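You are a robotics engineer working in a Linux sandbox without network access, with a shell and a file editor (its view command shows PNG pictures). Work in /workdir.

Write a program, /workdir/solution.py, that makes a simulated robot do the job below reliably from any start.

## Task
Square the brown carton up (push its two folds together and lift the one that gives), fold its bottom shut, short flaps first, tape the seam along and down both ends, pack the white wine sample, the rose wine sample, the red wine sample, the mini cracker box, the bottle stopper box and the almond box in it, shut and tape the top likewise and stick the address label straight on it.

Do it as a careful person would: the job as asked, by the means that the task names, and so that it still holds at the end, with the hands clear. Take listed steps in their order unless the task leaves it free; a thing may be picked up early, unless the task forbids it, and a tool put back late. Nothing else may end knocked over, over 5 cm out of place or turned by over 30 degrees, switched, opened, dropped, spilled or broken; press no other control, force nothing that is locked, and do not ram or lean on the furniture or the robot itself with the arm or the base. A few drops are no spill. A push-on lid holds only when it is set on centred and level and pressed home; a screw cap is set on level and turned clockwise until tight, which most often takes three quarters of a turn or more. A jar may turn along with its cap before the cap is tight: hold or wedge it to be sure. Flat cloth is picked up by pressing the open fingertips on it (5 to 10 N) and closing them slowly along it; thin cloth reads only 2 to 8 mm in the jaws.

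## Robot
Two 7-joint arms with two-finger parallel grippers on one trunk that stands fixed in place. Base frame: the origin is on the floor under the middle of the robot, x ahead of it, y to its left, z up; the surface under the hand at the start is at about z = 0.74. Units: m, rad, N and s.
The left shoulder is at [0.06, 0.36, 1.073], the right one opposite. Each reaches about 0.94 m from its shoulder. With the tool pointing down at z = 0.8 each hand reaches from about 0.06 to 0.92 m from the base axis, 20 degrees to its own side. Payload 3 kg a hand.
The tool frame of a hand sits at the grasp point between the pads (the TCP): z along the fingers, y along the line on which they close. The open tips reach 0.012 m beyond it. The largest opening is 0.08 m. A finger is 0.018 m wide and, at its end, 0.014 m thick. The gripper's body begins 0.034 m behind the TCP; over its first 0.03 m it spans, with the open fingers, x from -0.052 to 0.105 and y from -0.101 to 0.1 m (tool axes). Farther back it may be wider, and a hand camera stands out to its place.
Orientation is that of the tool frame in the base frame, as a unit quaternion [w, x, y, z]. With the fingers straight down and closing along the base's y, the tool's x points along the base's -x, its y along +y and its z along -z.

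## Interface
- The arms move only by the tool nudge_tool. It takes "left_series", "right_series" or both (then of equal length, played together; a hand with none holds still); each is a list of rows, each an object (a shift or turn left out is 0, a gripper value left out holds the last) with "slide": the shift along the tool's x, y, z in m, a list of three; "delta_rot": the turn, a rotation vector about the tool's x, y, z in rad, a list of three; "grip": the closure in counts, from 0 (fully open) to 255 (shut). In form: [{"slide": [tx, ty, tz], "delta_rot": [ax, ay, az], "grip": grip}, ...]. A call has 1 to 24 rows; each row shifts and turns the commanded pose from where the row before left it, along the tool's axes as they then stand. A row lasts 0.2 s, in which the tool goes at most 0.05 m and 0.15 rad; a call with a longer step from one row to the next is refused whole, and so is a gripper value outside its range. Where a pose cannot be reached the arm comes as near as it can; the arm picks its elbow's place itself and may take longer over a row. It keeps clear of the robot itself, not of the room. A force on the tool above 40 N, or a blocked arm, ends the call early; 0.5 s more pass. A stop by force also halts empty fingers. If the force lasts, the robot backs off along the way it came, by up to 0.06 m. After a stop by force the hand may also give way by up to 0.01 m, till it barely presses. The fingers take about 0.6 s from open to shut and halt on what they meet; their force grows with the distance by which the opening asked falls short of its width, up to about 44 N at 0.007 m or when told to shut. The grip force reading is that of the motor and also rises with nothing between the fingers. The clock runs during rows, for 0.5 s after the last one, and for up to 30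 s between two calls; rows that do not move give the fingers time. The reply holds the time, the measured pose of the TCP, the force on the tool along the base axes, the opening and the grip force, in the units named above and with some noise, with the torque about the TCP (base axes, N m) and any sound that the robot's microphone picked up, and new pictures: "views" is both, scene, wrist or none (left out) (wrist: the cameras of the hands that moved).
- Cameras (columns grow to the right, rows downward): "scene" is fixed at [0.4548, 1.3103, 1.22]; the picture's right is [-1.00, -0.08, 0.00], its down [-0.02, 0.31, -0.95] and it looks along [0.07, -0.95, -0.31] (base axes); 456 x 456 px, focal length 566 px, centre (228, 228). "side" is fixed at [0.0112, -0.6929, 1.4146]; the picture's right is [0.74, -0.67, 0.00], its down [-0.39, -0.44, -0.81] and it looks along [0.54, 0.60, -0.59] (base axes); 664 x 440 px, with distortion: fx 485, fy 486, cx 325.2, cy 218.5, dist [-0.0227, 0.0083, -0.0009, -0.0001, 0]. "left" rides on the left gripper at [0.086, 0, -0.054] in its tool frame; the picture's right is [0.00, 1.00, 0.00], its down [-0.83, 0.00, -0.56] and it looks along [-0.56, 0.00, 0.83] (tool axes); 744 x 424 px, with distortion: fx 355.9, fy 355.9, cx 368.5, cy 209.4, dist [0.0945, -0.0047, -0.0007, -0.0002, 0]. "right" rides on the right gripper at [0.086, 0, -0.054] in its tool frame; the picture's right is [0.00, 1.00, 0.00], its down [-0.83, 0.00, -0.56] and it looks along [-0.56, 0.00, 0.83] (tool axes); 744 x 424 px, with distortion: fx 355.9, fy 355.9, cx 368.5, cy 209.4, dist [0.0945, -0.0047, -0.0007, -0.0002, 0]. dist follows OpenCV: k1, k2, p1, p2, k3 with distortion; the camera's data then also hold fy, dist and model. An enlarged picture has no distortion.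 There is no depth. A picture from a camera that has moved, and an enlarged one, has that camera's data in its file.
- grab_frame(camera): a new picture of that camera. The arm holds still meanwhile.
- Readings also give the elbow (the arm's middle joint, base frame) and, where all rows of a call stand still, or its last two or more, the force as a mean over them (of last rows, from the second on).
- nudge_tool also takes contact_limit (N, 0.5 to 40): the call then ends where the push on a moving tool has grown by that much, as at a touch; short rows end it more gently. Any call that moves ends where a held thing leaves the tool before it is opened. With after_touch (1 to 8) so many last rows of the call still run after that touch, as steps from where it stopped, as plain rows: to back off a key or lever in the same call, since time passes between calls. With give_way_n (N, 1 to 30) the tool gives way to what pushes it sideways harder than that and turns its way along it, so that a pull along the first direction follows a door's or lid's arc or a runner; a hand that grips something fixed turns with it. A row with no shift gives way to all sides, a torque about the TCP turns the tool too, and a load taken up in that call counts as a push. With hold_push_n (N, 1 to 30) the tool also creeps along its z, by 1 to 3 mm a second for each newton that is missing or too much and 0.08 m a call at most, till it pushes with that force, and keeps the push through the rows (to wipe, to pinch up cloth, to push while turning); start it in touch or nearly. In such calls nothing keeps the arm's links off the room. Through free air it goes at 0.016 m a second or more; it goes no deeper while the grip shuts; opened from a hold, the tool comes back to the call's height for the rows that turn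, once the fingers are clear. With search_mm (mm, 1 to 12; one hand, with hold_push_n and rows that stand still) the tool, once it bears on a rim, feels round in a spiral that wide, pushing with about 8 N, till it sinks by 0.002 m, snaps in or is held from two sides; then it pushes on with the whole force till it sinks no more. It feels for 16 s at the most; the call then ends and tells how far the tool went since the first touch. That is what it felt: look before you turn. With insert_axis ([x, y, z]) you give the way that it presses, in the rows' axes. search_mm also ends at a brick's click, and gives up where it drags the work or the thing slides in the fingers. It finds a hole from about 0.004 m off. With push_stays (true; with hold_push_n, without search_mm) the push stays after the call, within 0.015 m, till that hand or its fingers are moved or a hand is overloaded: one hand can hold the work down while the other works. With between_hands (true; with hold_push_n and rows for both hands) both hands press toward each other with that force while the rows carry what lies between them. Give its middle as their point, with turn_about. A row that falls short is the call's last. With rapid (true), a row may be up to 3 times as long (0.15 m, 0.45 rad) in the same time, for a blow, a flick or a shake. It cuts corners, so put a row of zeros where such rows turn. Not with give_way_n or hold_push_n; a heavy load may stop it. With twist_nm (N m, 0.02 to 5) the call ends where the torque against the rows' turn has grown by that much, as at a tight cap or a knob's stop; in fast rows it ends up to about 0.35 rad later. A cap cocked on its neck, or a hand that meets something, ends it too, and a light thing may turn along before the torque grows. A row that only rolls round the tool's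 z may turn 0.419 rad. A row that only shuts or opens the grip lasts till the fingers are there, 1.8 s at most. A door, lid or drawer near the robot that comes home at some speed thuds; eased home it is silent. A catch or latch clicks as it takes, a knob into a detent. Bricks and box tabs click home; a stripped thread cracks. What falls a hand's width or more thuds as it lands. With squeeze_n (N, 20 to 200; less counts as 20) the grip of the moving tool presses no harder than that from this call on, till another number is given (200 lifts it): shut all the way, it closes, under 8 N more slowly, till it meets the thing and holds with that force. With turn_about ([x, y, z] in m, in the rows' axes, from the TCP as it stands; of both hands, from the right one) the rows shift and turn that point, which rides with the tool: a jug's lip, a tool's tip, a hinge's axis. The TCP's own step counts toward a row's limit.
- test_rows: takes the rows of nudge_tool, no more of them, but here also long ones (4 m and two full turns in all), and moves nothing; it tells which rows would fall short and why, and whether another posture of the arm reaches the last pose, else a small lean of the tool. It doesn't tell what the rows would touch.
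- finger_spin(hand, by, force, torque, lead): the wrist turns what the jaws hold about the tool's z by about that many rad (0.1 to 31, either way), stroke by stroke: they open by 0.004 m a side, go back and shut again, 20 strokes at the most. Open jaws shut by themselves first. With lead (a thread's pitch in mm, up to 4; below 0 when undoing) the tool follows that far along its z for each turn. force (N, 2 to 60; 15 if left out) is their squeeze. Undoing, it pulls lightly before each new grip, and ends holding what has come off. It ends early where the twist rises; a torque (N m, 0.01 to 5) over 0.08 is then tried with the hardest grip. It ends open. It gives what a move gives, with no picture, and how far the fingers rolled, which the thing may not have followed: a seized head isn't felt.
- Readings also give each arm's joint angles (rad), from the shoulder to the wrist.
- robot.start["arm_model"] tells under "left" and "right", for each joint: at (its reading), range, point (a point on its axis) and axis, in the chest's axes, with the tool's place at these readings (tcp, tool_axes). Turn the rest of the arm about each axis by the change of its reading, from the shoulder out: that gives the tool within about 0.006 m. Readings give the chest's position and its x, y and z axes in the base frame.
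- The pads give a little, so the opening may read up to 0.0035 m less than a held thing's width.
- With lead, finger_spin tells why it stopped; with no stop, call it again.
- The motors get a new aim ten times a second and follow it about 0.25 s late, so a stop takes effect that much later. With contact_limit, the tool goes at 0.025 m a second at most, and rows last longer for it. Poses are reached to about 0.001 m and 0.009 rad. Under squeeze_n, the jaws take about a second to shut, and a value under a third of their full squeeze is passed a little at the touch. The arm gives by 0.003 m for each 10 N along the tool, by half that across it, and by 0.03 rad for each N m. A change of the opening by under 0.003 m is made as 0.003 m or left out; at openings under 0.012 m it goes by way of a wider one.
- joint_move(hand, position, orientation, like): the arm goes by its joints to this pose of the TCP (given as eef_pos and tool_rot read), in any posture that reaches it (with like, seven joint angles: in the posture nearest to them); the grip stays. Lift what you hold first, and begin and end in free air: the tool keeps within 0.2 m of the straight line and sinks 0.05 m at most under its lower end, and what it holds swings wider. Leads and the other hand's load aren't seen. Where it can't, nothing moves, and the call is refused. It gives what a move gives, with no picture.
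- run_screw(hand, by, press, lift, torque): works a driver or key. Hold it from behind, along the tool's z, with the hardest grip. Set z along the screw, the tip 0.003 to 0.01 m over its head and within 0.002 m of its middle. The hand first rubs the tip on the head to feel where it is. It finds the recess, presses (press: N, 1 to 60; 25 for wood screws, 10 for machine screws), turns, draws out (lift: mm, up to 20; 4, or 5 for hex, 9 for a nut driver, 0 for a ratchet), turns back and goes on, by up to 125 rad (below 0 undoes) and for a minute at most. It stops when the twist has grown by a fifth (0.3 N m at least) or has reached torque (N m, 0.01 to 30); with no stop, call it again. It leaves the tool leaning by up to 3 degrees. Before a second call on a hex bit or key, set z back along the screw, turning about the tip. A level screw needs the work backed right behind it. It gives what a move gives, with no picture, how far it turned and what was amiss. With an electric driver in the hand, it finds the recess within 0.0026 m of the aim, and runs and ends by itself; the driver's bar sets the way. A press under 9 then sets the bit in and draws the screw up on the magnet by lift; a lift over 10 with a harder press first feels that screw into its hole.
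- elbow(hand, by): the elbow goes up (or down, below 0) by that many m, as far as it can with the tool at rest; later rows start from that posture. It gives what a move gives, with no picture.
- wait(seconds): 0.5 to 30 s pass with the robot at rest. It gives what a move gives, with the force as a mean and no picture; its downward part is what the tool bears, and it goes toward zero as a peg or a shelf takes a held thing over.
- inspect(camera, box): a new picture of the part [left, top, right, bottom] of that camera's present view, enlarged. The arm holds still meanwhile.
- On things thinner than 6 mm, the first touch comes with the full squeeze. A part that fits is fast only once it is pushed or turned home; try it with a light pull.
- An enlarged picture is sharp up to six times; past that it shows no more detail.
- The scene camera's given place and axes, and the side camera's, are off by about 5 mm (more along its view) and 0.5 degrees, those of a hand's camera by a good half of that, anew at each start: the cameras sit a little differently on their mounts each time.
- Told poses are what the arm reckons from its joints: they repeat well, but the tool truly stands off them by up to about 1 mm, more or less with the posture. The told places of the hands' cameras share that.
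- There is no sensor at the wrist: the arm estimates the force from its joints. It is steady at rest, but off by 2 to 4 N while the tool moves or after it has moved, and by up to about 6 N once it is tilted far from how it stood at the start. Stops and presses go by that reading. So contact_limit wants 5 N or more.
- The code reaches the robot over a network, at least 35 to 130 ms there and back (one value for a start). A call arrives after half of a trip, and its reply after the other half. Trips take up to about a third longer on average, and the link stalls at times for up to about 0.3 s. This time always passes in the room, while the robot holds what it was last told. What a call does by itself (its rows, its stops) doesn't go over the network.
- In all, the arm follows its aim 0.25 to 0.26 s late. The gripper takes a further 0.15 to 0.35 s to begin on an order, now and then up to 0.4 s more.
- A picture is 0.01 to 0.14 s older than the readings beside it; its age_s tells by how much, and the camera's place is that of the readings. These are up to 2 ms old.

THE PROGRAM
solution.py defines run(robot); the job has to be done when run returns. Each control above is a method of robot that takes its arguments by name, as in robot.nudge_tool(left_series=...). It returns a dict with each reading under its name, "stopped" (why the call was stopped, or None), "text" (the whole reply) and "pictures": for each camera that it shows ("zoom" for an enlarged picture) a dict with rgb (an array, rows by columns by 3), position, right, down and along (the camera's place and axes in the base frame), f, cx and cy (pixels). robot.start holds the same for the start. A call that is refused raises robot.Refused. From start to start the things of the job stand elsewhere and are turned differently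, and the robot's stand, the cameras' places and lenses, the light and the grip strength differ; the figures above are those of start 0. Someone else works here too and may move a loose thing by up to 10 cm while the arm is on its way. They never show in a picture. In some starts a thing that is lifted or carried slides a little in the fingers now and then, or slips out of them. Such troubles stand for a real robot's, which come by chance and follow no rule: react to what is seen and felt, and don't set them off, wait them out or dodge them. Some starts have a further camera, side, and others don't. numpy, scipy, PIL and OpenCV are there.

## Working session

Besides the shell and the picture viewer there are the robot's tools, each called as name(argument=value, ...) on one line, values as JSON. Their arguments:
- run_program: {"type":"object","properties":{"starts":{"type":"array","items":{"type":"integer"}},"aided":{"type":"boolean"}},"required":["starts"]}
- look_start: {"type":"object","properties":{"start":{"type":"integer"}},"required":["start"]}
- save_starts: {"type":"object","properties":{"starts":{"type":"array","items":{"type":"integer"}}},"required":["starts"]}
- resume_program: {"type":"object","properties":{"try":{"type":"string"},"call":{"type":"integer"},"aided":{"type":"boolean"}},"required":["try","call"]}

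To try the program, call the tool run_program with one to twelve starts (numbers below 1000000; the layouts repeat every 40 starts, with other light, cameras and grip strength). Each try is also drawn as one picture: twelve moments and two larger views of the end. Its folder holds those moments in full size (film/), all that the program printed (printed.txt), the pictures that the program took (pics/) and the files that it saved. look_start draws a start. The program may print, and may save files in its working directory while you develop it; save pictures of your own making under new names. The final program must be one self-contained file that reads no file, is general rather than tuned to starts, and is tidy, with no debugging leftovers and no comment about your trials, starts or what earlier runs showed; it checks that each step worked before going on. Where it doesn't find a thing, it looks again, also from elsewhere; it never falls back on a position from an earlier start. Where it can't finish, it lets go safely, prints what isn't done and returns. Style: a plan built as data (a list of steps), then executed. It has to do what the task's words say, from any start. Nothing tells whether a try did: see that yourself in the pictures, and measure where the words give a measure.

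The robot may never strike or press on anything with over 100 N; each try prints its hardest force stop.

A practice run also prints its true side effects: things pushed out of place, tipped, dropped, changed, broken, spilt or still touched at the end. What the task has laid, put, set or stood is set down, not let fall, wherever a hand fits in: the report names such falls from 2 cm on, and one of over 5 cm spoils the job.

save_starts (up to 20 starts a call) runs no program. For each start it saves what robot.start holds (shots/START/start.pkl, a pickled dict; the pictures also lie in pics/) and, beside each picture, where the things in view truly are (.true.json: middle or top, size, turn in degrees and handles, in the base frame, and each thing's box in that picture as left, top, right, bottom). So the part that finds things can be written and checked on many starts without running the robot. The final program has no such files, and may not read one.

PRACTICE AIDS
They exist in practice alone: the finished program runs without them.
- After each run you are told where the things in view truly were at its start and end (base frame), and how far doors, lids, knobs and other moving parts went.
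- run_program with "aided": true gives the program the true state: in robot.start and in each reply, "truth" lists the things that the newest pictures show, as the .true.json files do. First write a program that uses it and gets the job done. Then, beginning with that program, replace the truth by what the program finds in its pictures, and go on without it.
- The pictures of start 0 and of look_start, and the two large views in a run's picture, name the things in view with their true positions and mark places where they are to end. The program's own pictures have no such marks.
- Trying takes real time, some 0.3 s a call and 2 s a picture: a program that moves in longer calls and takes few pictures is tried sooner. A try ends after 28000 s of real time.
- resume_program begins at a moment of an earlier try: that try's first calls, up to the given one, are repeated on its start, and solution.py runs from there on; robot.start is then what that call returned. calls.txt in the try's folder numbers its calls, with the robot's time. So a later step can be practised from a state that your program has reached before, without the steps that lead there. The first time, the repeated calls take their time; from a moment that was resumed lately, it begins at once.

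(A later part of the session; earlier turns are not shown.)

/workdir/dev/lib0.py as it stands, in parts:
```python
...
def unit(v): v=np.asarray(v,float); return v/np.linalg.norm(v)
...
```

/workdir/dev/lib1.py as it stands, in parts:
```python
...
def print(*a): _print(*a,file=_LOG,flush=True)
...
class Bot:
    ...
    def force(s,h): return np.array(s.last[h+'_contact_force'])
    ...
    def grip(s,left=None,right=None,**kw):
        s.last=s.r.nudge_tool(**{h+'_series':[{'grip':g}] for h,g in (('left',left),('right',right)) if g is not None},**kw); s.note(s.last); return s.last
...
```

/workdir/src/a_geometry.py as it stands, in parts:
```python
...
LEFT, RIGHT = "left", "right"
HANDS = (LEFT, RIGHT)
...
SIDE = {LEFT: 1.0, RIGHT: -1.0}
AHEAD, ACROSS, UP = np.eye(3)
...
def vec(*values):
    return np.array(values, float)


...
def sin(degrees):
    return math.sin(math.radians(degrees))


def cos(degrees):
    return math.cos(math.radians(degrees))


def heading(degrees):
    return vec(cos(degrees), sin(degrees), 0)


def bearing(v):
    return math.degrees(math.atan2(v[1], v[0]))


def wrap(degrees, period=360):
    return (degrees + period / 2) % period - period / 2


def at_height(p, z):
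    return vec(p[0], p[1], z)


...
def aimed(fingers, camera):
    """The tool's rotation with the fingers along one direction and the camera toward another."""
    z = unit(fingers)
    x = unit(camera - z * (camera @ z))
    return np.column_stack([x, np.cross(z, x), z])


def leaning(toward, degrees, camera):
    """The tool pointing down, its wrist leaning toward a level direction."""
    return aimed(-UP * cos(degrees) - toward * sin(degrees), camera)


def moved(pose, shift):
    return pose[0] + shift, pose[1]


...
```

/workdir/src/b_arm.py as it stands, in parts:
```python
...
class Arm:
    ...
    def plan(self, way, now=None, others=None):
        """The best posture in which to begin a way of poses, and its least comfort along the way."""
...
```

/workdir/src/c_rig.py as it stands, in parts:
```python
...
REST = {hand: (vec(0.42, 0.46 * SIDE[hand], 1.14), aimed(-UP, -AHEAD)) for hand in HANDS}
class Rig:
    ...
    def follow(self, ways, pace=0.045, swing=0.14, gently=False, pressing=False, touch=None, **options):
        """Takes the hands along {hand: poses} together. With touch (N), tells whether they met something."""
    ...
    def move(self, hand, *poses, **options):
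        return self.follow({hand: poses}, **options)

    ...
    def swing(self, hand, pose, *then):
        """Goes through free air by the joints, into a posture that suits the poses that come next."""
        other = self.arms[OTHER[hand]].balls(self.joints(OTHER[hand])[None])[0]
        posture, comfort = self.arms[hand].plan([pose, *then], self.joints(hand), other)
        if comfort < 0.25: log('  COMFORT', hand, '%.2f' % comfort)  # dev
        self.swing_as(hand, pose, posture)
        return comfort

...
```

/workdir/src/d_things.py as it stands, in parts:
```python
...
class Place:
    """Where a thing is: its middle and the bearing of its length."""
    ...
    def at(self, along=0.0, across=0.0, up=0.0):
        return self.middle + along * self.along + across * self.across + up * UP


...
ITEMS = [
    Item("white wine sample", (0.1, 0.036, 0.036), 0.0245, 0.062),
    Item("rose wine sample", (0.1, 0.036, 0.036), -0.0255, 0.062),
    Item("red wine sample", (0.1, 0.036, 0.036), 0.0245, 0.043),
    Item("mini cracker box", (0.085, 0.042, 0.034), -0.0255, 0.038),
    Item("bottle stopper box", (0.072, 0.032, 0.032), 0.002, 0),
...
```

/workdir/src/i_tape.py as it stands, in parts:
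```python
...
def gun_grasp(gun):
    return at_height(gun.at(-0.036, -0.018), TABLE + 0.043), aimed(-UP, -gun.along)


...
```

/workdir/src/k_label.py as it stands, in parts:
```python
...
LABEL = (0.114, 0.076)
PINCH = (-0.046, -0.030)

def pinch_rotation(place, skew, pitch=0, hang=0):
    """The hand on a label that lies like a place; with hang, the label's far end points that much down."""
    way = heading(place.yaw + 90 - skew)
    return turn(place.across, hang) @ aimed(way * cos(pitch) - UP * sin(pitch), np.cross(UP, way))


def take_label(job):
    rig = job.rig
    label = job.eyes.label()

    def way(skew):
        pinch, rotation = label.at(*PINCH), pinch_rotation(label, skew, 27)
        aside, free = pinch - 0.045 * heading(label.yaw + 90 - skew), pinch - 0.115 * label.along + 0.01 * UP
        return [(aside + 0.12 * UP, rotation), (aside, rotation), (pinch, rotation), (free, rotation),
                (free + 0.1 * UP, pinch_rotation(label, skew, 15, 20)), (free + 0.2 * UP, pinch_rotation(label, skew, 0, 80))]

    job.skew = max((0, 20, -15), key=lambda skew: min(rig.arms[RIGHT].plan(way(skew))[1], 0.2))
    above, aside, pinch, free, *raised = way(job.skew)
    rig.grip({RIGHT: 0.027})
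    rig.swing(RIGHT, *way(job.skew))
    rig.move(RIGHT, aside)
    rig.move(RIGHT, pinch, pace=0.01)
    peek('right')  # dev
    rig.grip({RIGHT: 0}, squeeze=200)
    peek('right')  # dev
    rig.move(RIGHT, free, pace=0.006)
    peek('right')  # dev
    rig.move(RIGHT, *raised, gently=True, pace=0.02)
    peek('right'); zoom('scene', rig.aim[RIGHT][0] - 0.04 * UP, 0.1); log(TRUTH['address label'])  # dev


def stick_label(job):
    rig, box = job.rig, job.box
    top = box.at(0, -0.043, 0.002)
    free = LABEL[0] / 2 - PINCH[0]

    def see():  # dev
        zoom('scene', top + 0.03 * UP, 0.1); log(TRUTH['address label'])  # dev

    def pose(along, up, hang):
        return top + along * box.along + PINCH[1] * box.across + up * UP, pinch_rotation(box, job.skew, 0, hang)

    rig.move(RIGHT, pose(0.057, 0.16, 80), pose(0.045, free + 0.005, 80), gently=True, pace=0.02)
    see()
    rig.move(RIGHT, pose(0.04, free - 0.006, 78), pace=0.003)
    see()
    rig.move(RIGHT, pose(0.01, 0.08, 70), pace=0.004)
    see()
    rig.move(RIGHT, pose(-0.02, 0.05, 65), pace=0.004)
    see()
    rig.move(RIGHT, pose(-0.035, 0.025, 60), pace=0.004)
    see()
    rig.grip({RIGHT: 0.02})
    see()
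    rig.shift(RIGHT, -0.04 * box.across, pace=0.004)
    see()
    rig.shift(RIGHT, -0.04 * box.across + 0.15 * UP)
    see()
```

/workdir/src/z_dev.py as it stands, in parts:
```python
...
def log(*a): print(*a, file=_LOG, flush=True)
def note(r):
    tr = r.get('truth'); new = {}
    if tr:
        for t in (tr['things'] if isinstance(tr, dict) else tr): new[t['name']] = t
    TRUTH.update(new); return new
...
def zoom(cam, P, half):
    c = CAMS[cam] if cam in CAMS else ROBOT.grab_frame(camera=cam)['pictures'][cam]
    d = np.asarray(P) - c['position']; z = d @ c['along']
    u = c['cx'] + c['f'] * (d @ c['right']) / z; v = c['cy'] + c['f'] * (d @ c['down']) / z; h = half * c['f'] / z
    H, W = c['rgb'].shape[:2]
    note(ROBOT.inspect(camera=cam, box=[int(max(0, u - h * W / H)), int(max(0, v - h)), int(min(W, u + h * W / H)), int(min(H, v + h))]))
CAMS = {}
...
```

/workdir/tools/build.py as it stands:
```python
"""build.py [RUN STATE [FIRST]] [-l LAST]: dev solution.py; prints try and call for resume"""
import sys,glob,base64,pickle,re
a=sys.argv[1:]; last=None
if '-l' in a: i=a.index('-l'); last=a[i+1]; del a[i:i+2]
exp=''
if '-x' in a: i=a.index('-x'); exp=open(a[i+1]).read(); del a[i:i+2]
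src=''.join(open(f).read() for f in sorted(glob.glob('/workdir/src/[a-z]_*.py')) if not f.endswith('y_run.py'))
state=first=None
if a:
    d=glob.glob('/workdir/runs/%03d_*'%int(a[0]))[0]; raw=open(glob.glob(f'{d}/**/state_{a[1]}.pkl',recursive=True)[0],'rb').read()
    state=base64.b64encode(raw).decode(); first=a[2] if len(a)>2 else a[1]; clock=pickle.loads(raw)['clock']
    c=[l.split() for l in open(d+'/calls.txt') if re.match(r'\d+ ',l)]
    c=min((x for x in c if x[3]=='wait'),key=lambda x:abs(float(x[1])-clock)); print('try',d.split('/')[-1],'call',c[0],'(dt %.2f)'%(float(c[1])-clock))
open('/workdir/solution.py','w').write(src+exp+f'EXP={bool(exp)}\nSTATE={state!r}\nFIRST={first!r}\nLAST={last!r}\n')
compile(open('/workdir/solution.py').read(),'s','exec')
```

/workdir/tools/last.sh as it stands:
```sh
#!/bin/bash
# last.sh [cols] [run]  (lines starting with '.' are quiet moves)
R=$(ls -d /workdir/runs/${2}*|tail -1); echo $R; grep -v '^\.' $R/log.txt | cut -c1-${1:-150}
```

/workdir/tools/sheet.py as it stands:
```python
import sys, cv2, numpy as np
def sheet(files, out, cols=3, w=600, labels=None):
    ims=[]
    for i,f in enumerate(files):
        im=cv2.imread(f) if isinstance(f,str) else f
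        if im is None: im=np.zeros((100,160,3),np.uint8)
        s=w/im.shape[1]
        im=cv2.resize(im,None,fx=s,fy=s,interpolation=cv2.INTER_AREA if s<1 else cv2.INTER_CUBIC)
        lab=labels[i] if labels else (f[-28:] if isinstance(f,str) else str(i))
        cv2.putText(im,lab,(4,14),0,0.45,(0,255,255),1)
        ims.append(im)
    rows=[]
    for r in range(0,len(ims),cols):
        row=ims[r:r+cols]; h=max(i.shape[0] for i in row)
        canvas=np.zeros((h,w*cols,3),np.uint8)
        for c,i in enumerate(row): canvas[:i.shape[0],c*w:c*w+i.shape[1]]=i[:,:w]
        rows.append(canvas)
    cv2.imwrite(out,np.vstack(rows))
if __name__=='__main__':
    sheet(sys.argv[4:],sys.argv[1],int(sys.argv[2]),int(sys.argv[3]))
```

resume_program(try="056_start43", call=409, aided=true)

```text
start 43: the program ran to its end; ended at 746 s after 41 calls; force stops 0; side effects: none; picture: runs/058_start43/film.png
truly, at the start (base frame, m): brown carton middle [0.574, 0.198, 0.742], turned -85.0 degrees; white wine sample middle [0.407, 0.44, 0.758], turned -103.0 degrees; brown carton inside top [0.529, 0.195, 0.828], turned -85.0 degrees; rose wine sample middle [0.773, 0.521, 0.758], turned 79.0 degrees; red wine sample middle [0.584, 0.409, 0.758], turned 122.0 degrees; mini cracker box middle [0.739, 0.39, 0.757], turned 109.0 degrees; bottle stopper box middle [0.624, 0.545, 0.756], turned -175.0 degrees; almond box middle [0.81, 0.28, 0.755], turned -96.0 degrees; address label middle [0.654, -0.342, 0.815], turned -85.0 degrees; brown carton back wall middle [0.588, 0.029, 0.752], turned to 178.0 degrees (shut 90.0, open 0.0); brown carton right wall middle [0.591, -0.006, 0.745], turned to 2.0 degrees (shut 90.0, open 0.0); brown carton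 left bottom flap middle [0.481, 0.226, 0.749], turned to 0.0 degrees (shut 90.0, open 0.0); brown carton back top flap middle [0.681, 0.037, 0.752], turned to 0.0 degrees (shut 90.0, open 0.0); brown carton right top flap middle [0.68, 0.002, 0.745], turned to -0.0 degrees (shut 90.0, open 0.0); red tape gun middle [0.625, -0.188, 0.769], turned 5.0 degrees; brown carton back bottom flap middle [0.494, 0.021, 0.752], turned to 0.0 degrees (shut 90.0, open 0.0)
truly, at the end (base frame, m): brown carton middle [0.576, 0.108, 0.792], turned 0.0 degrees; address label middle [0.583, -0.032, 0.846], turned -104.0 degrees; brown carton back top flap middle [0.577, -0.023, 0.843], turned to 90.2 degrees (shut 90.0, open 0.0); brown carton back wall middle [0.577, -0.066, 0.792], turned to 90.2 degrees (shut 90.0, open 0.0); brown carton left top flap middle [0.498, 0.021, 0.839], turned to 89.9 degrees (shut 90.0, open 0.0); brown carton right top flap middle [0.655, 0.021, 0.839], turned to 89.9 degrees (shut 90.0, open 0.0); brown carton front top flap middle [0.576, 0.065, 0.843], turned to 90.2 degrees (shut 90.0, open 0.0); red tape gun middle [0.627, -0.188, 0.769], turned 5.0 degrees; brown carton left wall middle [0.455, 0.02, 0.792], turned to 89.8 degrees (shut 90.0, open 0.0); brown carton front bottom flap middle [0.576, 0.065, 0.742], turned to 90.0 degrees (shut 90.0, open 0.0); label feeder middle [0.68, -0.34, 0.777], turned -85.0 degrees
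truly, parts that move: brown carton back wall turns from 90 (shut) to 0 (open) degrees: 178 at the start, 90.2 to 178 on the way, 90.2 at the end; brown carton right wall turns from 90 (shut) to 0 (open) degrees: 2 at the start, 2 to 89.8 on the way, 89.8 at the end; brown carton left bottom flap turns from 90 (shut) to 0 (open) degrees: 0 at the start, 0 to 0 on the way, 0 at the end; brown carton back top flap turns from 90 (shut) to 0 (open) degrees: 0 at the start, 0 to 90.2 on the way, 90.2 at the end; brown carton right top flap turns from 90 (shut) to 0 (open) degrees: -0 at the start, -0 to 90 on the way, 89.9 at the end; brown carton back bottom flap turns from 90 (shut) to 0 (open) degrees: 0 at the start, 0 to 90 on the way, 90 at the end; brown carton left top flap turns from 90 (shut) to 0 (open) degrees: 90 at the start, 89.9 to 90 on the way, 89.9 at the end; brown carton front top flap turns from 90 (shut) to 0 (open) degrees: 90.3 at the start, 90.2 to 90.3 on the way, 90.2 at the end
```

```bash
cd /workdir && tools/last.sh 170; python3 tools/sheet.py view/a.png 5 330 $(ls runs/058*/pics/*.png)
```

```text
/workdir/runs/058_start43
== label
 705.9 r [ 0.615 -0.421  0.935] jm [-0.39  0.52 -0.01  1.84  0.91  1.54 -0.9 ] 
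   PEEK right [0.577, 0.109, 0.792] 0.0 90 btf=90 fbf=90 ftf=90 ltf=90 rw=90
 710.1 r [ 0.611 -0.373  0.822] e [0 2 8] 0.02 F [-8  3 17] w0.001  
   PEEK right [0.577, 0.109, 0.792] 0.0 90 btf=90 fbf=90 ftf=90 ltf=90 rw=90
   PEEK right [0.577, 0.109, 0.792] 0.0 90 bbf=90 btf=90 ltf=90
   PEEK right [0.577, 0.109, 0.792] 0.0 90 btf=90 ltf=90
{'name': 'address label', 'centre': [0.501, -0.363, 0.971], 'size': [0.076, 0.114, 0.0], 'yaw': -84.0, 'tilt': 82, 'foot_top_z': [0.91, 1.031]}
== stick
{'name': 'address label', 'centre': [0.638, -0.029, 0.902], 'size': [0.076, 0.114, 0.0], 'yaw': -109.0, 'tilt': 68, 'foot_top_z': [0.845, 0.959]}
{'name': 'address label', 'centre': [0.64, -0.028, 0.897], 'size': [0.076, 0.114, 0.0], 'yaw': -106.0, 'tilt': 43, 'foot_top_z': [0.845, 0.949]}
{'name': 'address label', 'centre': [0.626, -0.03, 0.888], 'size': [0.076, 0.114, 0.0], 'yaw': -99.0, 'tilt': 47, 'foot_top_z': [0.845, 0.931]}
{'name': 'address label', 'centre': [0.603, -0.031, 0.873], 'size': [0.076, 0.114, 0.0], 'yaw': -101.0, 'tilt': 25, 'foot_top_z': [0.845, 0.901]}
 737.7 r [ 0.544 -0.051  0.875] e [2 0 5] 0.02 F [ 3  0 12] w0.000  
{'name': 'address label', 'centre': [0.594, -0.033, 0.862], 'size': [0.076, 0.114, 0.0], 'yaw': -104.0, 'tilt': 0, 'foot_top_z': [0.845, 0.88]}
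{'name': 'address label', 'centre': [0.59, -0.033, 0.86], 'size': [0.076, 0.114, 0.0], 'yaw': -104.0, 'tilt': 0, 'foot_top_z': [0.845, 0.876]}
 742.5 r [ 0.542 -0.091  0.87 ] e [-2  0 -4] 0.02 F [ 0  2 -2] w0.020  
{'name': 'address label', 'centre': [0.583, -0.032, 0.846], 'size': [0.076, 0.114, 0.0], 'yaw': -104.0, 'tilt': 0, 'foot_top_z': [0.844, 0.847]}
{'name': 'address label', 'centre': [0.583, -0.032, 0.846], 'size': [0.076, 0.114, 0.0], 'yaw': -104.0, 'tilt': 0, 'foot_top_z': [0.844, 0.847]}
```

View /workdir/view/a.png

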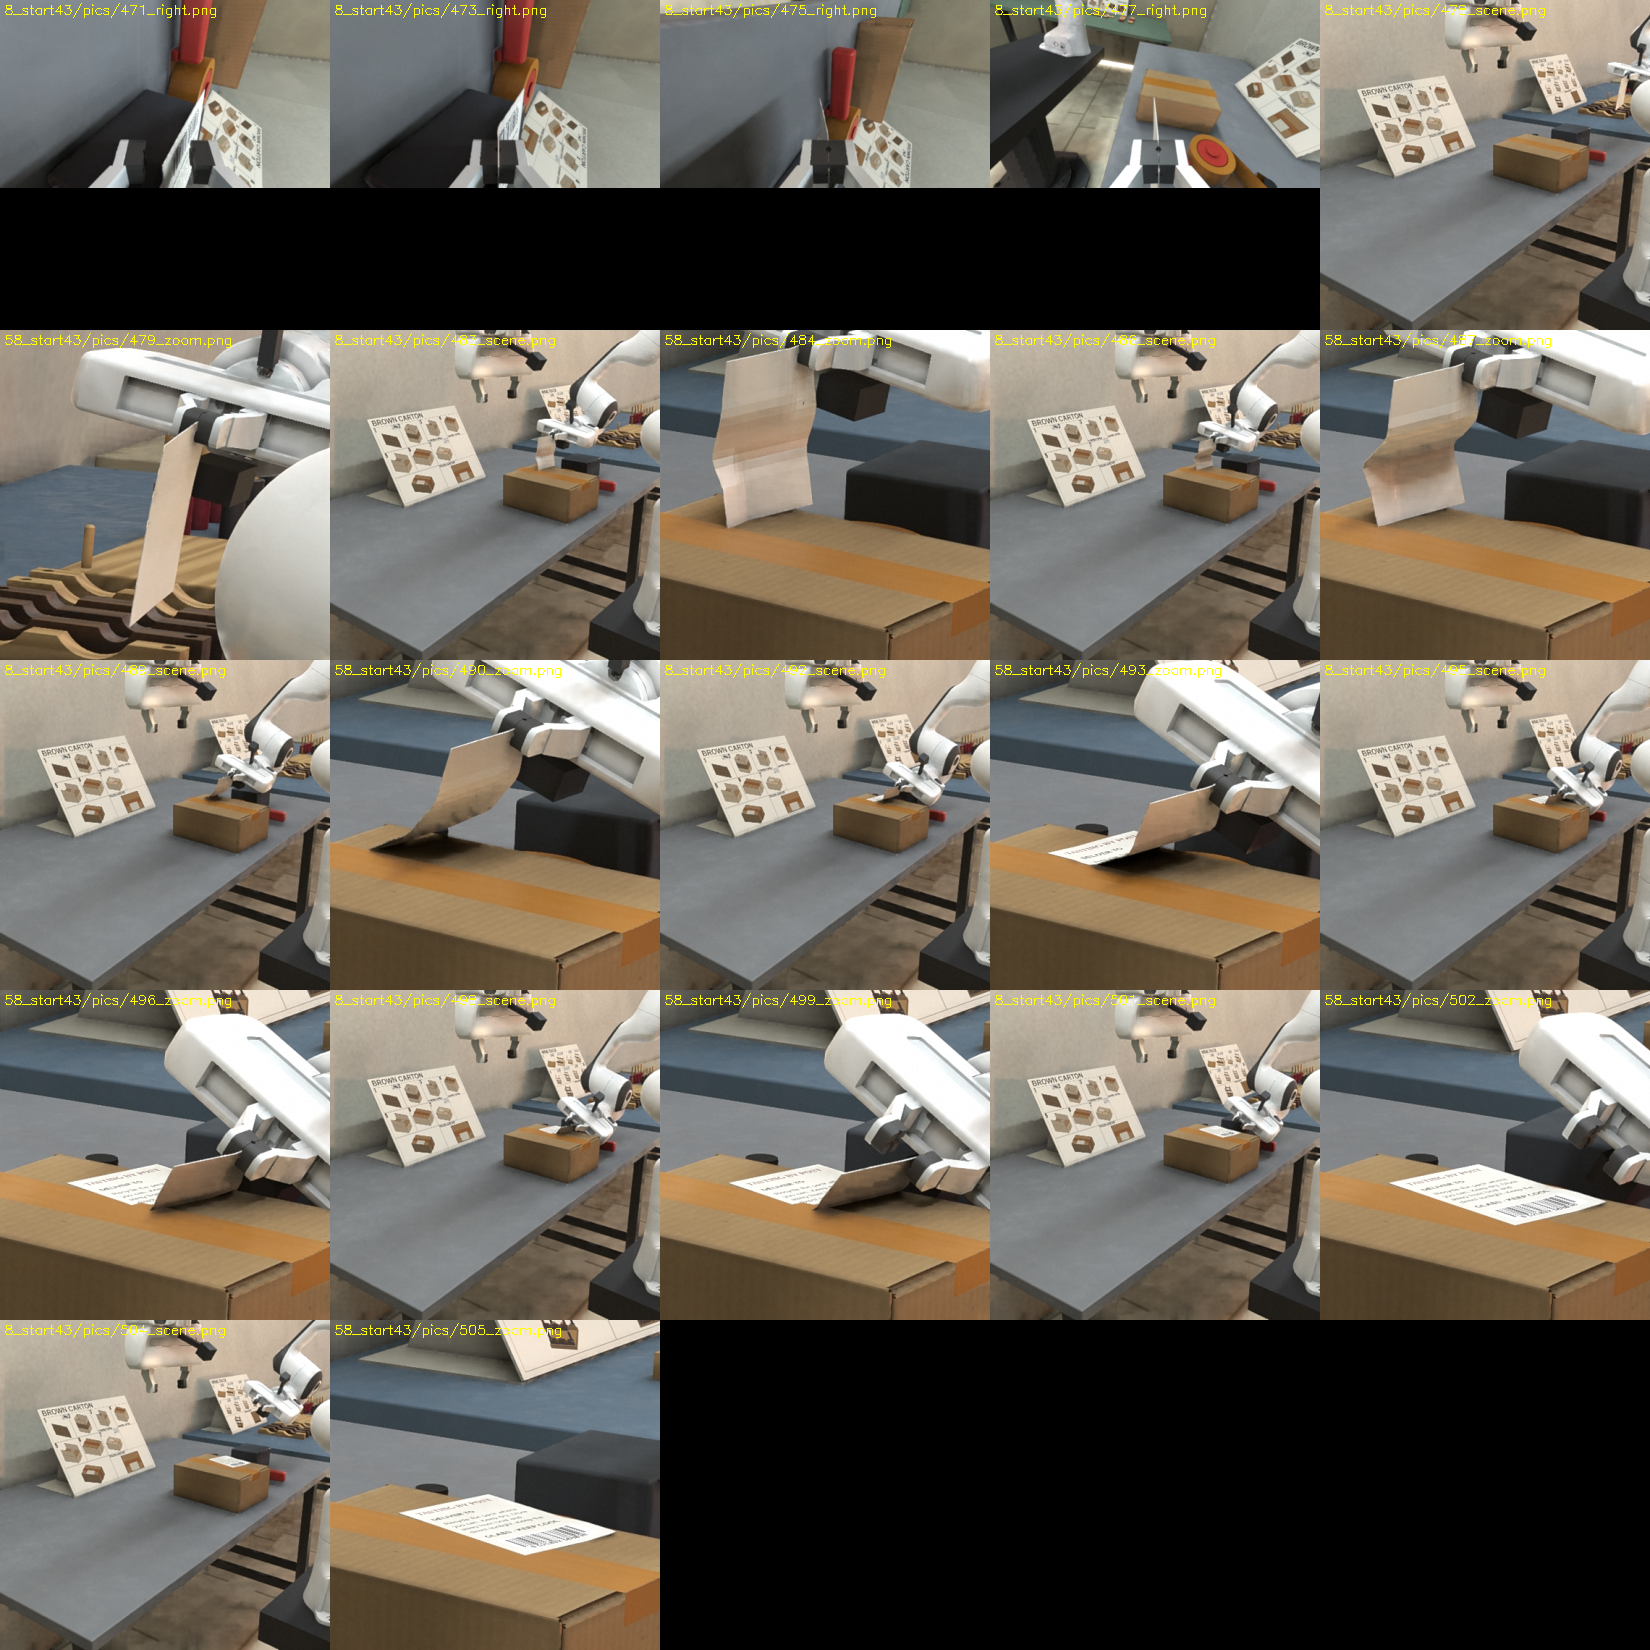

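```bash
cd /workdir && python3 - <<'EOF'
p='/workdir/src/k_label.py'; s=open(p).read()
a=s.index('def take_label'); b=s.index('def stick_label')
s=s[:a]+'''def take_label(job):
    rig = job.rig
    label = job.eyes.label()

    def peeled(skew, length, hang, pitch):
        return (label.at(PINCH[0] + length * (1 - cos(hang)), PINCH[1], length * sin(hang)),
                pinch_rotation(label, skew, pitch, hang))

    def way(skew):
        pinch = peeled(skew, 0, 0, 25)
        aside = moved(pinch, -0.045 * heading(label.yaw + 90 - skew))
        return [moved(aside, 0.12 * UP), aside, pinch, peeled(skew, 0.015, 25, 20), peeled(skew, 0.034, 40, 5),
                peeled(skew, 0.06, 55, 0), peeled(skew, 0.115, 65, 0), moved(peeled(skew, 0.1, 90, 0), 0.09 * UP)]

    job.skew = max((0, 20, -15), key=lambda skew: min(rig.arms[RIGHT].plan(way(skew))[1], 0.2))
    above, aside, pinch, *peeling, hanging = way(job.skew)
    rig.grip({RIGHT: 0.027})
    rig.swing(RIGHT, *way(job.skew))
    rig.move(RIGHT, aside)
    rig.move(RIGHT, pinch, pace=0.01)
    def see():  # dev
        zoom('side', rig.aim[RIGHT][0] + 0.04 * label.along, 0.1); t = TRUTH['address label']; p, R = rig.pose(RIGHT); log(t['centre'], t['yaw'], t['tilt'], t['foot_top_z'], R.T @ (t['centre'] - p), rig.force(RIGHT))  # dev
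    rig.grip({RIGHT: 0.012})
    see()
    rig.move(RIGHT, *peeling[:2], pace=0.004)
    see()
    rig.grip({RIGHT: 0}, squeeze=200)
    see()
    rig.move(RIGHT, peeling[2], pace=0.006)
    see()
    rig.move(RIGHT, peeling[3], pace=0.006)
    see()
    rig.move(RIGHT, hanging, gently=True, pace=0.02)
    see()


'''+s[b:]
s=s.replace('PINCH = (-0.046, -0.030)','PINCH = (-0.046, -0.026)')
open(p,'w').write(s)
p='/workdir/src/z_dev.py'; s=open(p).read()
s=s.replace("c = CAMS[cam] if cam in CAMS else ROBOT.grab_frame(camera=cam)['pictures'][cam]","c = CAMS[cam] if cam in CAMS else ROBOT.grab_frame(camera=cam)['pictures'][cam]\n    if cam in ('scene', 'side'): CAMS[cam] = c")
open(p,'w').write(s)
EOF
python3 tools/build.py 56 end label
```

```text
try 056_start43 call 409 (dt 0.00)
```

resume_program(try="056_start43", call=409, aided=true)

```text
start 43: the program ran to its end; ended at 745 s after 37 calls; force stops 0; side effects: none; picture: runs/059_start43/film.png
truly, at the start (base frame, m): brown carton middle [0.574, 0.198, 0.742], turned -85.0 degrees; white wine sample middle [0.407, 0.44, 0.758], turned -103.0 degrees; brown carton inside top [0.529, 0.195, 0.828], turned -85.0 degrees; rose wine sample middle [0.773, 0.521, 0.758], turned 79.0 degrees; red wine sample middle [0.584, 0.409, 0.758], turned 122.0 degrees; mini cracker box middle [0.739, 0.39, 0.757], turned 109.0 degrees; bottle stopper box middle [0.624, 0.545, 0.756], turned -175.0 degrees; almond box middle [0.81, 0.28, 0.755], turned -96.0 degrees; address label middle [0.654, -0.342, 0.815], turned -85.0 degrees; brown carton back wall middle [0.588, 0.029, 0.752], turned to 178.0 degrees (shut 90.0, open 0.0); brown carton right wall middle [0.591, -0.006, 0.745],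 turned to 2.0 degrees (shut 90.0, open 0.0); brown carton left bottom flap middle [0.481, 0.226, 0.749], turned to 0.0 degrees (shut 90.0, open 0.0); brown carton back top flap middle [0.681, 0.037, 0.752], turned to 0.0 degrees (shut 90.0, open 0.0); brown carton right top flap middle [0.68, 0.002, 0.745], turned to -0.0 degrees (shut 90.0, open 0.0); red tape gun middle [0.625, -0.188, 0.769], turned 5.0 degrees; brown carton back bottom flap middle [0.494, 0.021, 0.752], turned to 0.0 degrees (shut 90.0, open 0.0)
truly, at the end (base frame, m): brown carton middle [0.575, 0.108, 0.792], turned 0.0 degrees; address label middle [0.575, -0.021, 0.845], turned -89.0 degrees; brown carton back top flap middle [0.575, -0.023, 0.843], turned to 90.2 degrees (shut 90.0, open 0.0); brown carton back wall middle [0.574, -0.066, 0.792], turned to 90.2 degrees (shut 90.0, open 0.0); brown carton left top flap middle [0.496, 0.022, 0.839], turned to 90.0 degrees (shut 90.0, open 0.0); brown carton right top flap middle [0.653, 0.02, 0.839], turned to 90.0 degrees (shut 90.0, open 0.0); brown carton front top flap middle [0.575, 0.065, 0.843], turned to 90.2 degrees (shut 90.0, open 0.0); red tape gun middle [0.627, -0.188, 0.769], turned 5.0 degrees; brown carton left wall middle [0.453, 0.022, 0.792], turned to 89.8 degrees (shut 90.0, open 0.0); brown carton front bottom flap middle [0.575, 0.065, 0.742], turned to 90.0 degrees (shut 90.0, open 0.0); label feeder middle [0.68, -0.34, 0.777], turned -85.0 degrees
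truly, parts that move: brown carton back wall turns from 90 (shut) to 0 (open) degrees: 178 at the start, 90.2 to 178 on the way, 90.2 at the end; brown carton right wall turns from 90 (shut) to 0 (open) degrees: 2 at the start, 2 to 89.8 on the way, 89.8 at the end; brown carton left bottom flap turns from 90 (shut) to 0 (open) degrees: 0 at the start, 0 to 0 on the way, 0 at the end; brown carton back top flap turns from 90 (shut) to 0 (open) degrees: 0 at the start, 0 to 90.2 on the way, 90.2 at the end; brown carton right top flap turns from 90 (shut) to 0 (open) degrees: -0 at the start, -0 to 90 on the way, 90 at the end; brown carton back bottom flap turns from 90 (shut) to 0 (open) degrees: 0 at the start, 0 to 0 on the way, 0 at the end; brown carton left top flap turns from 90 (shut) to 0 (open) degrees: 90 at the start, 90 to 90 on the way, 90 at the end; brown carton front top flap turns from 90 (shut) to 0 (open) degrees: 90.3 at the start, 90.2 to 90.3 on the way, 90.2 at the end
```

```bash
cd /workdir && tools/last.sh 170; python3 tools/sheet.py view/a.png 5 280 $(ls runs/059*/pics/*zoom.png)
```

```text
/workdir/runs/059_start43
== label
 705.9 r [ 0.615 -0.417  0.935] jm [-0.4   0.53 -0.01  1.84  0.93  1.57 -0.91] 
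[0.654, -0.342, 0.815] -85.0 0 [0.814, 0.816] [-0.046   0.0103  0.0241] [-0.9 -0.8 -1.6]
[0.657, -0.342, 0.828] -85.0 0 [0.815, 0.84] [-0.0363  0.022   0.0241] [ 0.5  3.4 -2. ]
[0.659, -0.341, 0.829] -85.0 2 [0.815, 0.844] [-0.0376  0.0254  0.0247] [-3.9  2.7 -1.3]
[0.673, -0.339, 0.844] -84.0 31 [0.815, 0.873] [-0.0396  0.0203  0.0268] [-0.5  0.1 -2.6]
[0.688, -0.339, 0.874] -80.0 71 [0.82, 0.928] [-0.046  -0.0059  0.0266] [ 1.2  1.2 -3.9]
[0.708, -0.336, 0.959] -85.0 90 [0.901, 1.017] [-0.0466  0.0001  0.027 ] [ 1.3  1.3 -4.2]
== stick
{'name': 'address label', 'centre': [0.626, -0.022, 0.906], 'size': [0.076, 0.114, 0.0], 'yaw': -87.0, 'tilt': 83, 'foot_top_z': [0.849, 0.962]}
{'name': 'address label', 'centre': [0.627, -0.02, 0.898], 'size': [0.076, 0.114, 0.0], 'yaw': -87.0, 'tilt': 59, 'foot_top_z': [0.844, 0.952]}
{'name': 'address label', 'centre': [0.616, -0.02, 0.889], 'size': [0.076, 0.114, 0.0], 'yaw': -87.0, 'tilt': 51, 'foot_top_z': [0.844, 0.934]}
{'name': 'address label', 'centre': [0.595, -0.02, 0.875], 'size': [0.076, 0.114, 0.0], 'yaw': -88.0, 'tilt': 30, 'foot_top_z': [0.845, 0.905]}
{'name': 'address label', 'centre': [0.584, -0.021, 0.862], 'size': [0.076, 0.114, 0.0], 'yaw': -89.0, 'tilt': 2, 'foot_top_z': [0.844, 0.879]}
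{'name': 'address label', 'centre': [0.58, -0.021, 0.859], 'size': [0.076, 0.114, 0.0], 'yaw': -89.0, 'tilt': 0, 'foot_top_z': [0.844, 0.873]}
{'name': 'address label', 'centre': [0.575, -0.021, 0.845], 'size': [0.076, 0.114, 0.0], 'yaw': -89.0, 'tilt': 0, 'foot_top_z': [0.844, 0.846]}
{'name': 'address label', 'centre': [0.575, -0.021, 0.845], 'size': [0.076, 0.114, 0.0], 'yaw': -89.0, 'tilt': 0, 'foot_top_z': [0.844, 0.846]}
```

View /workdir/view/a.png

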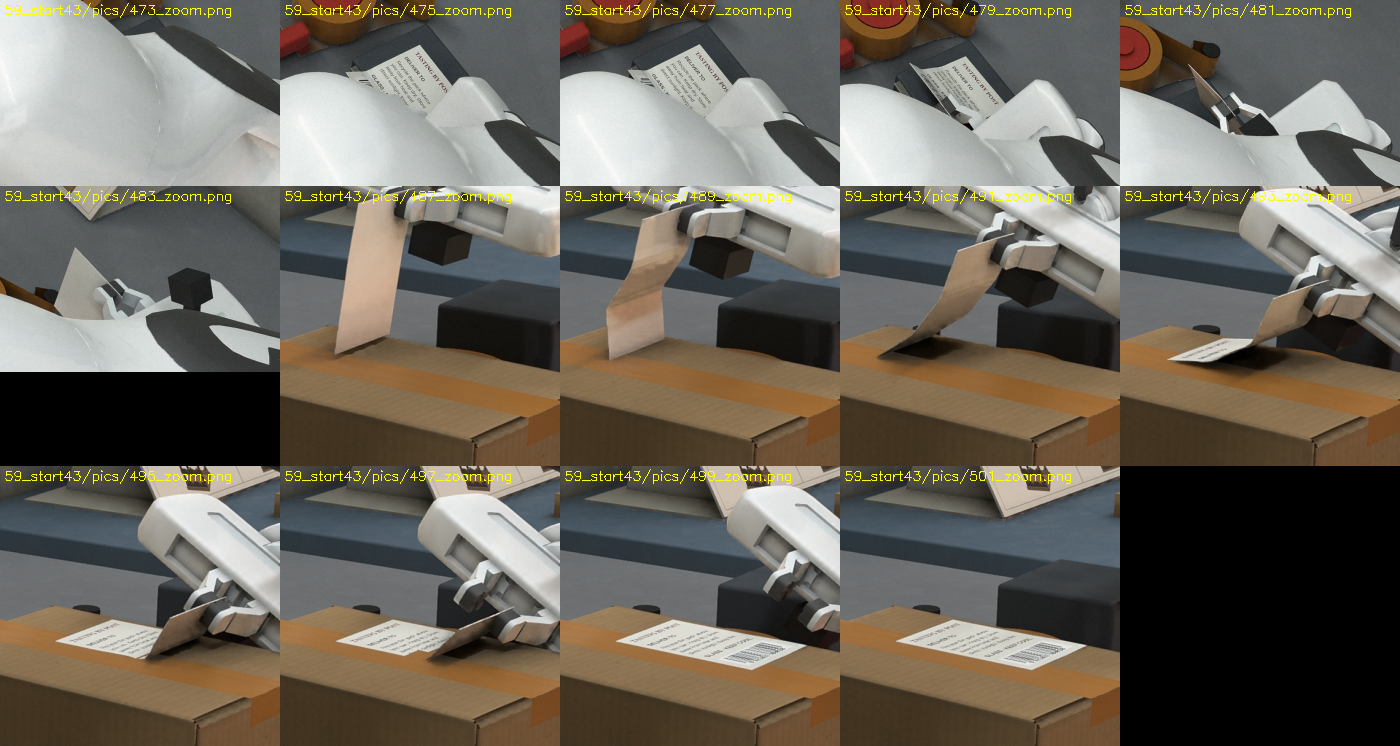

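```bash
cd /workdir && python3 -c "
import cv2,scipy,numpy; print(cv2.__version__,scipy.__version__,numpy.__version__,hasattr(cv2,'SIFT_create'))"; cat runs/056_start43/pics/460_right.json; cat > dev/x_survey.py <<'EOF'

def exp(job):
    rig = job.rig
    shots = []
    def snap(hand, tag):
        r = ROBOT.grab_frame(camera=hand); new = note(r)
        pic = dict(r['pictures'][hand]); pic['rgb'] = cv2.imencode('.png', pic['rgb'])[1]
        shots.append(dict(hand=hand, tag=tag, pic=pic, truth=new, reading={k: v for k, v in rig.reading.items() if k.startswith(('left', 'right'))}))
    def looking(hand, x, y, z, yaw, tilt):
        way = heading(SIDE[hand] * yaw)
        return vec(x, SIDE[hand] * y, z), leaning(way, tilt, -way)
    try:
        rig.follow({h: [(at_height(rig.aim[h][0], 1.15), rig.aim[h][1])] for h in HANDS})
        for k, st in enumerate([(0.5, 0.25, 1.22, 0, 15), (0.62, 0.5, 1.1, -60, 5), (0.52, 0.52, 1.2, 20, 20), (0.58, 0.25, 1.12, 60, 20)]):
            rig.follow({h: [looking(h, *st)] for h in HANDS})
            for h in HANDS: snap(h, 'survey%d' % k)
        rig.follow({h: [REST[h]] for h in HANDS})
        g = TRUTH['red tape gun']; rig.move(RIGHT, moved(gun_grasp(Place(vec(*g['centre']), g['yaw'])), 0.22 * UP)); snap(RIGHT, 'gun')
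        g = TRUTH['address label']; rig.move(RIGHT, (vec(*g['centre']) + 0.16 * UP - 0.04 * AHEAD, aimed(-UP, -AHEAD))); snap(RIGHT, 'label')
        rig.move(RIGHT, REST[RIGHT])
        for item in ITEMS:
            t = TRUTH[item.name]; c = vec(*t['centre']); out = at_height(c - rig.arms[LEFT].points[1], 0)
            p = at_height(c - unit(out) * max(0, np.linalg.norm(out) - 0.7), 0.93 if c[0] < 0.75 or c[1] > 0.45 else 1.05)
            rig.move(LEFT, (p, aimed(-UP, -heading(wrap(t['yaw'], 180) if np.linalg.norm(out) < 0.72 else bearing(out))))); snap(LEFT, item.name)
    finally:
        pickle.dump(dict(shots=shots, truth=TRUTH), open('shots.pkl', 'wb'))
EOF
python3 tools/build.py -x dev/x_survey.py
```

```text
4.12.0 1.16.1 2.3.5 True
{"position": [0.5078, -0.2156, 1.078], "right": [-0.0858, 0.9963, 0.0018], "down": [0.8228, 0.0699, 0.5639], "along": [0.5618, 0.0498, -0.8259], "f": 355.9, "cx": 368.5, "cy": 209.4, "fy": 355.9, "dist": [0.0945, -0.0047, -0.0007, -0.0002, 0], "model": "radial", "age_s": 0.091}
```

run_program(starts=[80,81], aided=true)

```text
start 80: the program ran to its end; ended at 38 s after 31 calls; force stops 0; side effects: none; picture: runs/060_start80/film.png
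truly, at the start (base frame, m): brown carton middle [0.475, 0.147, 0.742], turned -84.0 degrees; white wine sample middle [0.634, 0.31, 0.758], turned -8.0 degrees; brown carton inside top [0.431, 0.142, 0.828], turned -84.0 degrees; rose wine sample middle [0.698, 0.016, 0.758], turned 163.0 degrees; red wine sample middle [0.795, 0.149, 0.758], turned -98.0 degrees; mini cracker box middle [0.629, 0.478, 0.757], turned -26.0 degrees; bottle stopper box middle [0.515, 0.422, 0.756], turned 83.0 degrees; almond box middle [0.8, 0.382, 0.755], turned 174.0 degrees; address label middle [0.429, -0.456, 0.815], turned -63.0 degrees; brown carton back bottom flap middle [0.399, -0.032, 0.752], turned to 0.0 degrees (shut 90.0, open 0.0); brown carton right bottom flap middle [0.406, -0.066, 0.745], turned to -0.0 degrees (shut 90.0, open 0.0); brown carton back wall middle [0.492, -0.023, 0.752], turned to 178.0 degrees (shut 90.0, open 0.0); brown carton right wall middle [0.495, -0.058, 0.745], turned to 2.0 degrees (shut 90.0, open 0.0); brown carton left wall middle [0.472, 0.181, 0.749], turned to 2.0 degrees (shut 90.0, open 0.0); brown carton back top flap middle [0.585, -0.013, 0.752], turned to 0.0 degrees (shut 90.0, open 0.0); brown carton left top flap middle [0.561, 0.19, 0.749], turned to 0.0 degrees (shut 90.0, open 0.0)
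truly, at the end (base frame, m): brown carton middle [0.475, 0.147, 0.742], turned -84.0 degrees; white wine sample middle [0.634, 0.31, 0.758], turned -8.0 degrees; brown carton inside top [0.431, 0.142, 0.828], turned -84.0 degrees; rose wine sample middle [0.698, 0.016, 0.758], turned 163.0 degrees; red wine sample middle [0.795, 0.149, 0.758], turned -98.0 degrees; mini cracker box middle [0.629, 0.478, 0.757], turned -26.0 degrees; bottle stopper box middle [0.515, 0.422, 0.756], turned 83.0 degrees; almond box middle [0.8, 0.382, 0.755], turned 174.0 degrees; address label middle [0.429, -0.456, 0.815], turned -63.0 degrees; label feeder middle [0.452, -0.445, 0.777], turned -63.0 degrees; brown carton left top flap middle [0.561, 0.19, 0.749], turned to 0.0 degrees (shut 90.0, open 0.0); brown carton front top flap middle [0.569, 0.156, 0.742], turned to 0.0 degrees (shut 90.0, open 0.0)
truly, parts that move: brown carton back bottom flap turns from 90 (shut) to 0 (open) degrees: 0 at the start, 0 to 0 on the way, 0 at the end; brown carton right bottom flap turns from 90 (shut) to 0 (open) degrees: -0 at the start, -0 to -0 on the way, -0 at the end; brown carton back wall turns from 90 (shut) to 0 (open) degrees: 178 at the start, 178 to 178 on the way, 178 at the end; brown carton right wall turns from 90 (shut) to 0 (open) degrees: 2 at the start, 2 to 2 on the way, 2 at the end; brown carton left wall turns from 90 (shut) to 0 (open) degrees: 2 at the start, 2 to 2 on the way, 2 at the end; brown carton back top flap turns from 90 (shut) to 0 (open) degrees: 0 at the start, 0 to 0 on the way, 0 at the end; brown carton left top flap turns from 90 (shut) to 0 (open) degrees: 0 at the start, 0 to 0 on the way, 0 at the end; brown carton right top flap turns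 from 90 (shut) to 0 (open) degrees: -0 at the start, -0 to -0 on the way, -0 at the end

start 81: the program ran to its end; ended at 32 s after 31 calls; force stops 0; side effects: none; picture: runs/060_start81/film.png
truly, at the start (base frame, m): brown carton middle [0.494, -0.044, 0.742], turned -94.0 degrees; white wine sample middle [0.416, 0.172, 0.758], turned 27.0 degrees; brown carton inside top [0.449, -0.041, 0.828], turned -94.0 degrees; rose wine sample middle [0.555, 0.137, 0.758], turned 42.0 degrees; red wine sample middle [0.727, 0.171, 0.758], turned 58.0 degrees; mini cracker box middle [0.575, 0.282, 0.757], turned -118.0 degrees; bottle stopper box middle [0.49, 0.395, 0.756], turned 162.0 degrees; almond box middle [0.68, 0.338, 0.755], turned 25.0 degrees; address label middle [0.578, -0.606, 0.815], turned -87.0 degrees; brown carton back top flap middle [0.577, -0.219, 0.752], turned to 0.0 degrees (shut 90.0, open 0.0); brown carton right top flap middle [0.571, -0.254, 0.745], turned to -0.0 degrees (shut 90.0, open 0.0); red tape gun middle [0.64, -0.373, 0.769], turned 20.0 degrees; brown carton back wall middle [0.483, -0.213, 0.752], turned to 178.0 degrees (shut 90.0, open 0.0); brown carton right wall middle [0.481, -0.249, 0.745], turned to 2.0 degrees (shut 90.0, open 0.0); brown carton front top flap middle [0.588, -0.05, 0.742], turned to 0.0 degrees (shut 90.0, open 0.0); brown carton left top flap middle [0.586, -0.014, 0.749], turned to 0.0 degrees (shut 90.0, open 0.0)
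truly, at the end (base frame, m): white wine sample middle [0.416, 0.172, 0.758], turned 27.0 degrees; brown carton inside top [0.449, -0.041, 0.828], turned -94.0 degrees; rose wine sample middle [0.555, 0.137, 0.758], turned 42.0 degrees; red wine sample middle [0.727, 0.171, 0.758], turned 58.0 degrees; mini cracker box middle [0.575, 0.282, 0.757], turned -118.0 degrees; bottle stopper box middle [0.49, 0.395, 0.756], turned 162.0 degrees; almond box middle [0.68, 0.338, 0.755], turned 25.0 degrees; address label middle [0.578, -0.606, 0.815], turned -87.0 degrees; brown carton left top flap middle [0.586, -0.014, 0.749], turned to 0.0 degrees (shut 90.0, open 0.0); label feeder middle [0.604, -0.605, 0.777], turned -87.0 degrees; brown carton left wall middle [0.496, -0.009, 0.749], turned to 2.0 degrees (shut 90.0, open 0.0); brown carton front top flap middle [0.588, -0.05, 0.742], turned to 0.0 degrees (shut 90.0, open 0.0)
truly, parts that move: brown carton back top flap turns from 90 (shut) to 0 (open) degrees: 0 at the start, 0 to 0 on the way, 0 at the end; brown carton right top flap turns from 90 (shut) to 0 (open) degrees: -0 at the start, -0 to -0 on the way, -0 at the end; brown carton back wall turns from 90 (shut) to 0 (open) degrees: 178 at the start, 178 to 178 on the way, 178 at the end; brown carton right wall turns from 90 (shut) to 0 (open) degrees: 2 at the start, 2 to 2 on the way, 2 at the end; brown carton front top flap turns from 90 (shut) to 0 (open) degrees: 0 at the start, 0 to 0 on the way, 0 at the end; brown carton left top flap turns from 90 (shut) to 0 (open) degrees: 0 at the start, 0 to 0 on the way, 0 at the end; brown carton back bottom flap turns from 90 (shut) to 0 (open) degrees: 0 at the start, 0 to 0 on the way, 0 at the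 end; brown carton right bottom flap turns from 90 (shut) to 0 (open) degrees: -0 at the start, -0 to -0 on the way, -0 at the end
```

```bash
cd /workdir; cat runs/060*/log.txt | grep -v '^\.' | cut -c1-150; ls -la runs/060_start80; python3 tools/sheet.py view/a.png 4 400 $(ls runs/060_start81/pics/*.png)
```

```text
total 6420
drwxr-xr-x  4 agent agent    4096 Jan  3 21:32 .
drwxr-xr-x 69 agent agent    4096 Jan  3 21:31 ..
-rw-r--r--  1 agent agent     635 Jan  1  1970 calls.txt
drwxr-xr-x  2 agent agent    4096 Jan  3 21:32 film
-rw-r--r--  1 agent agent 1007963 Jan  1  1970 film.png
-rw-r--r--  1 agent agent    1407 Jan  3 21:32 log.txt
drwxr-xr-x  2 agent agent    4096 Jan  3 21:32 pics
-rw-r--r--  1 agent agent       0 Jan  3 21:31 printed.txt
-rw-r--r--  1 agent agent 5488861 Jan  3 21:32 shots.pkl
-rw-r--r--  1 agent agent   42913 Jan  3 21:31 solution.py
```

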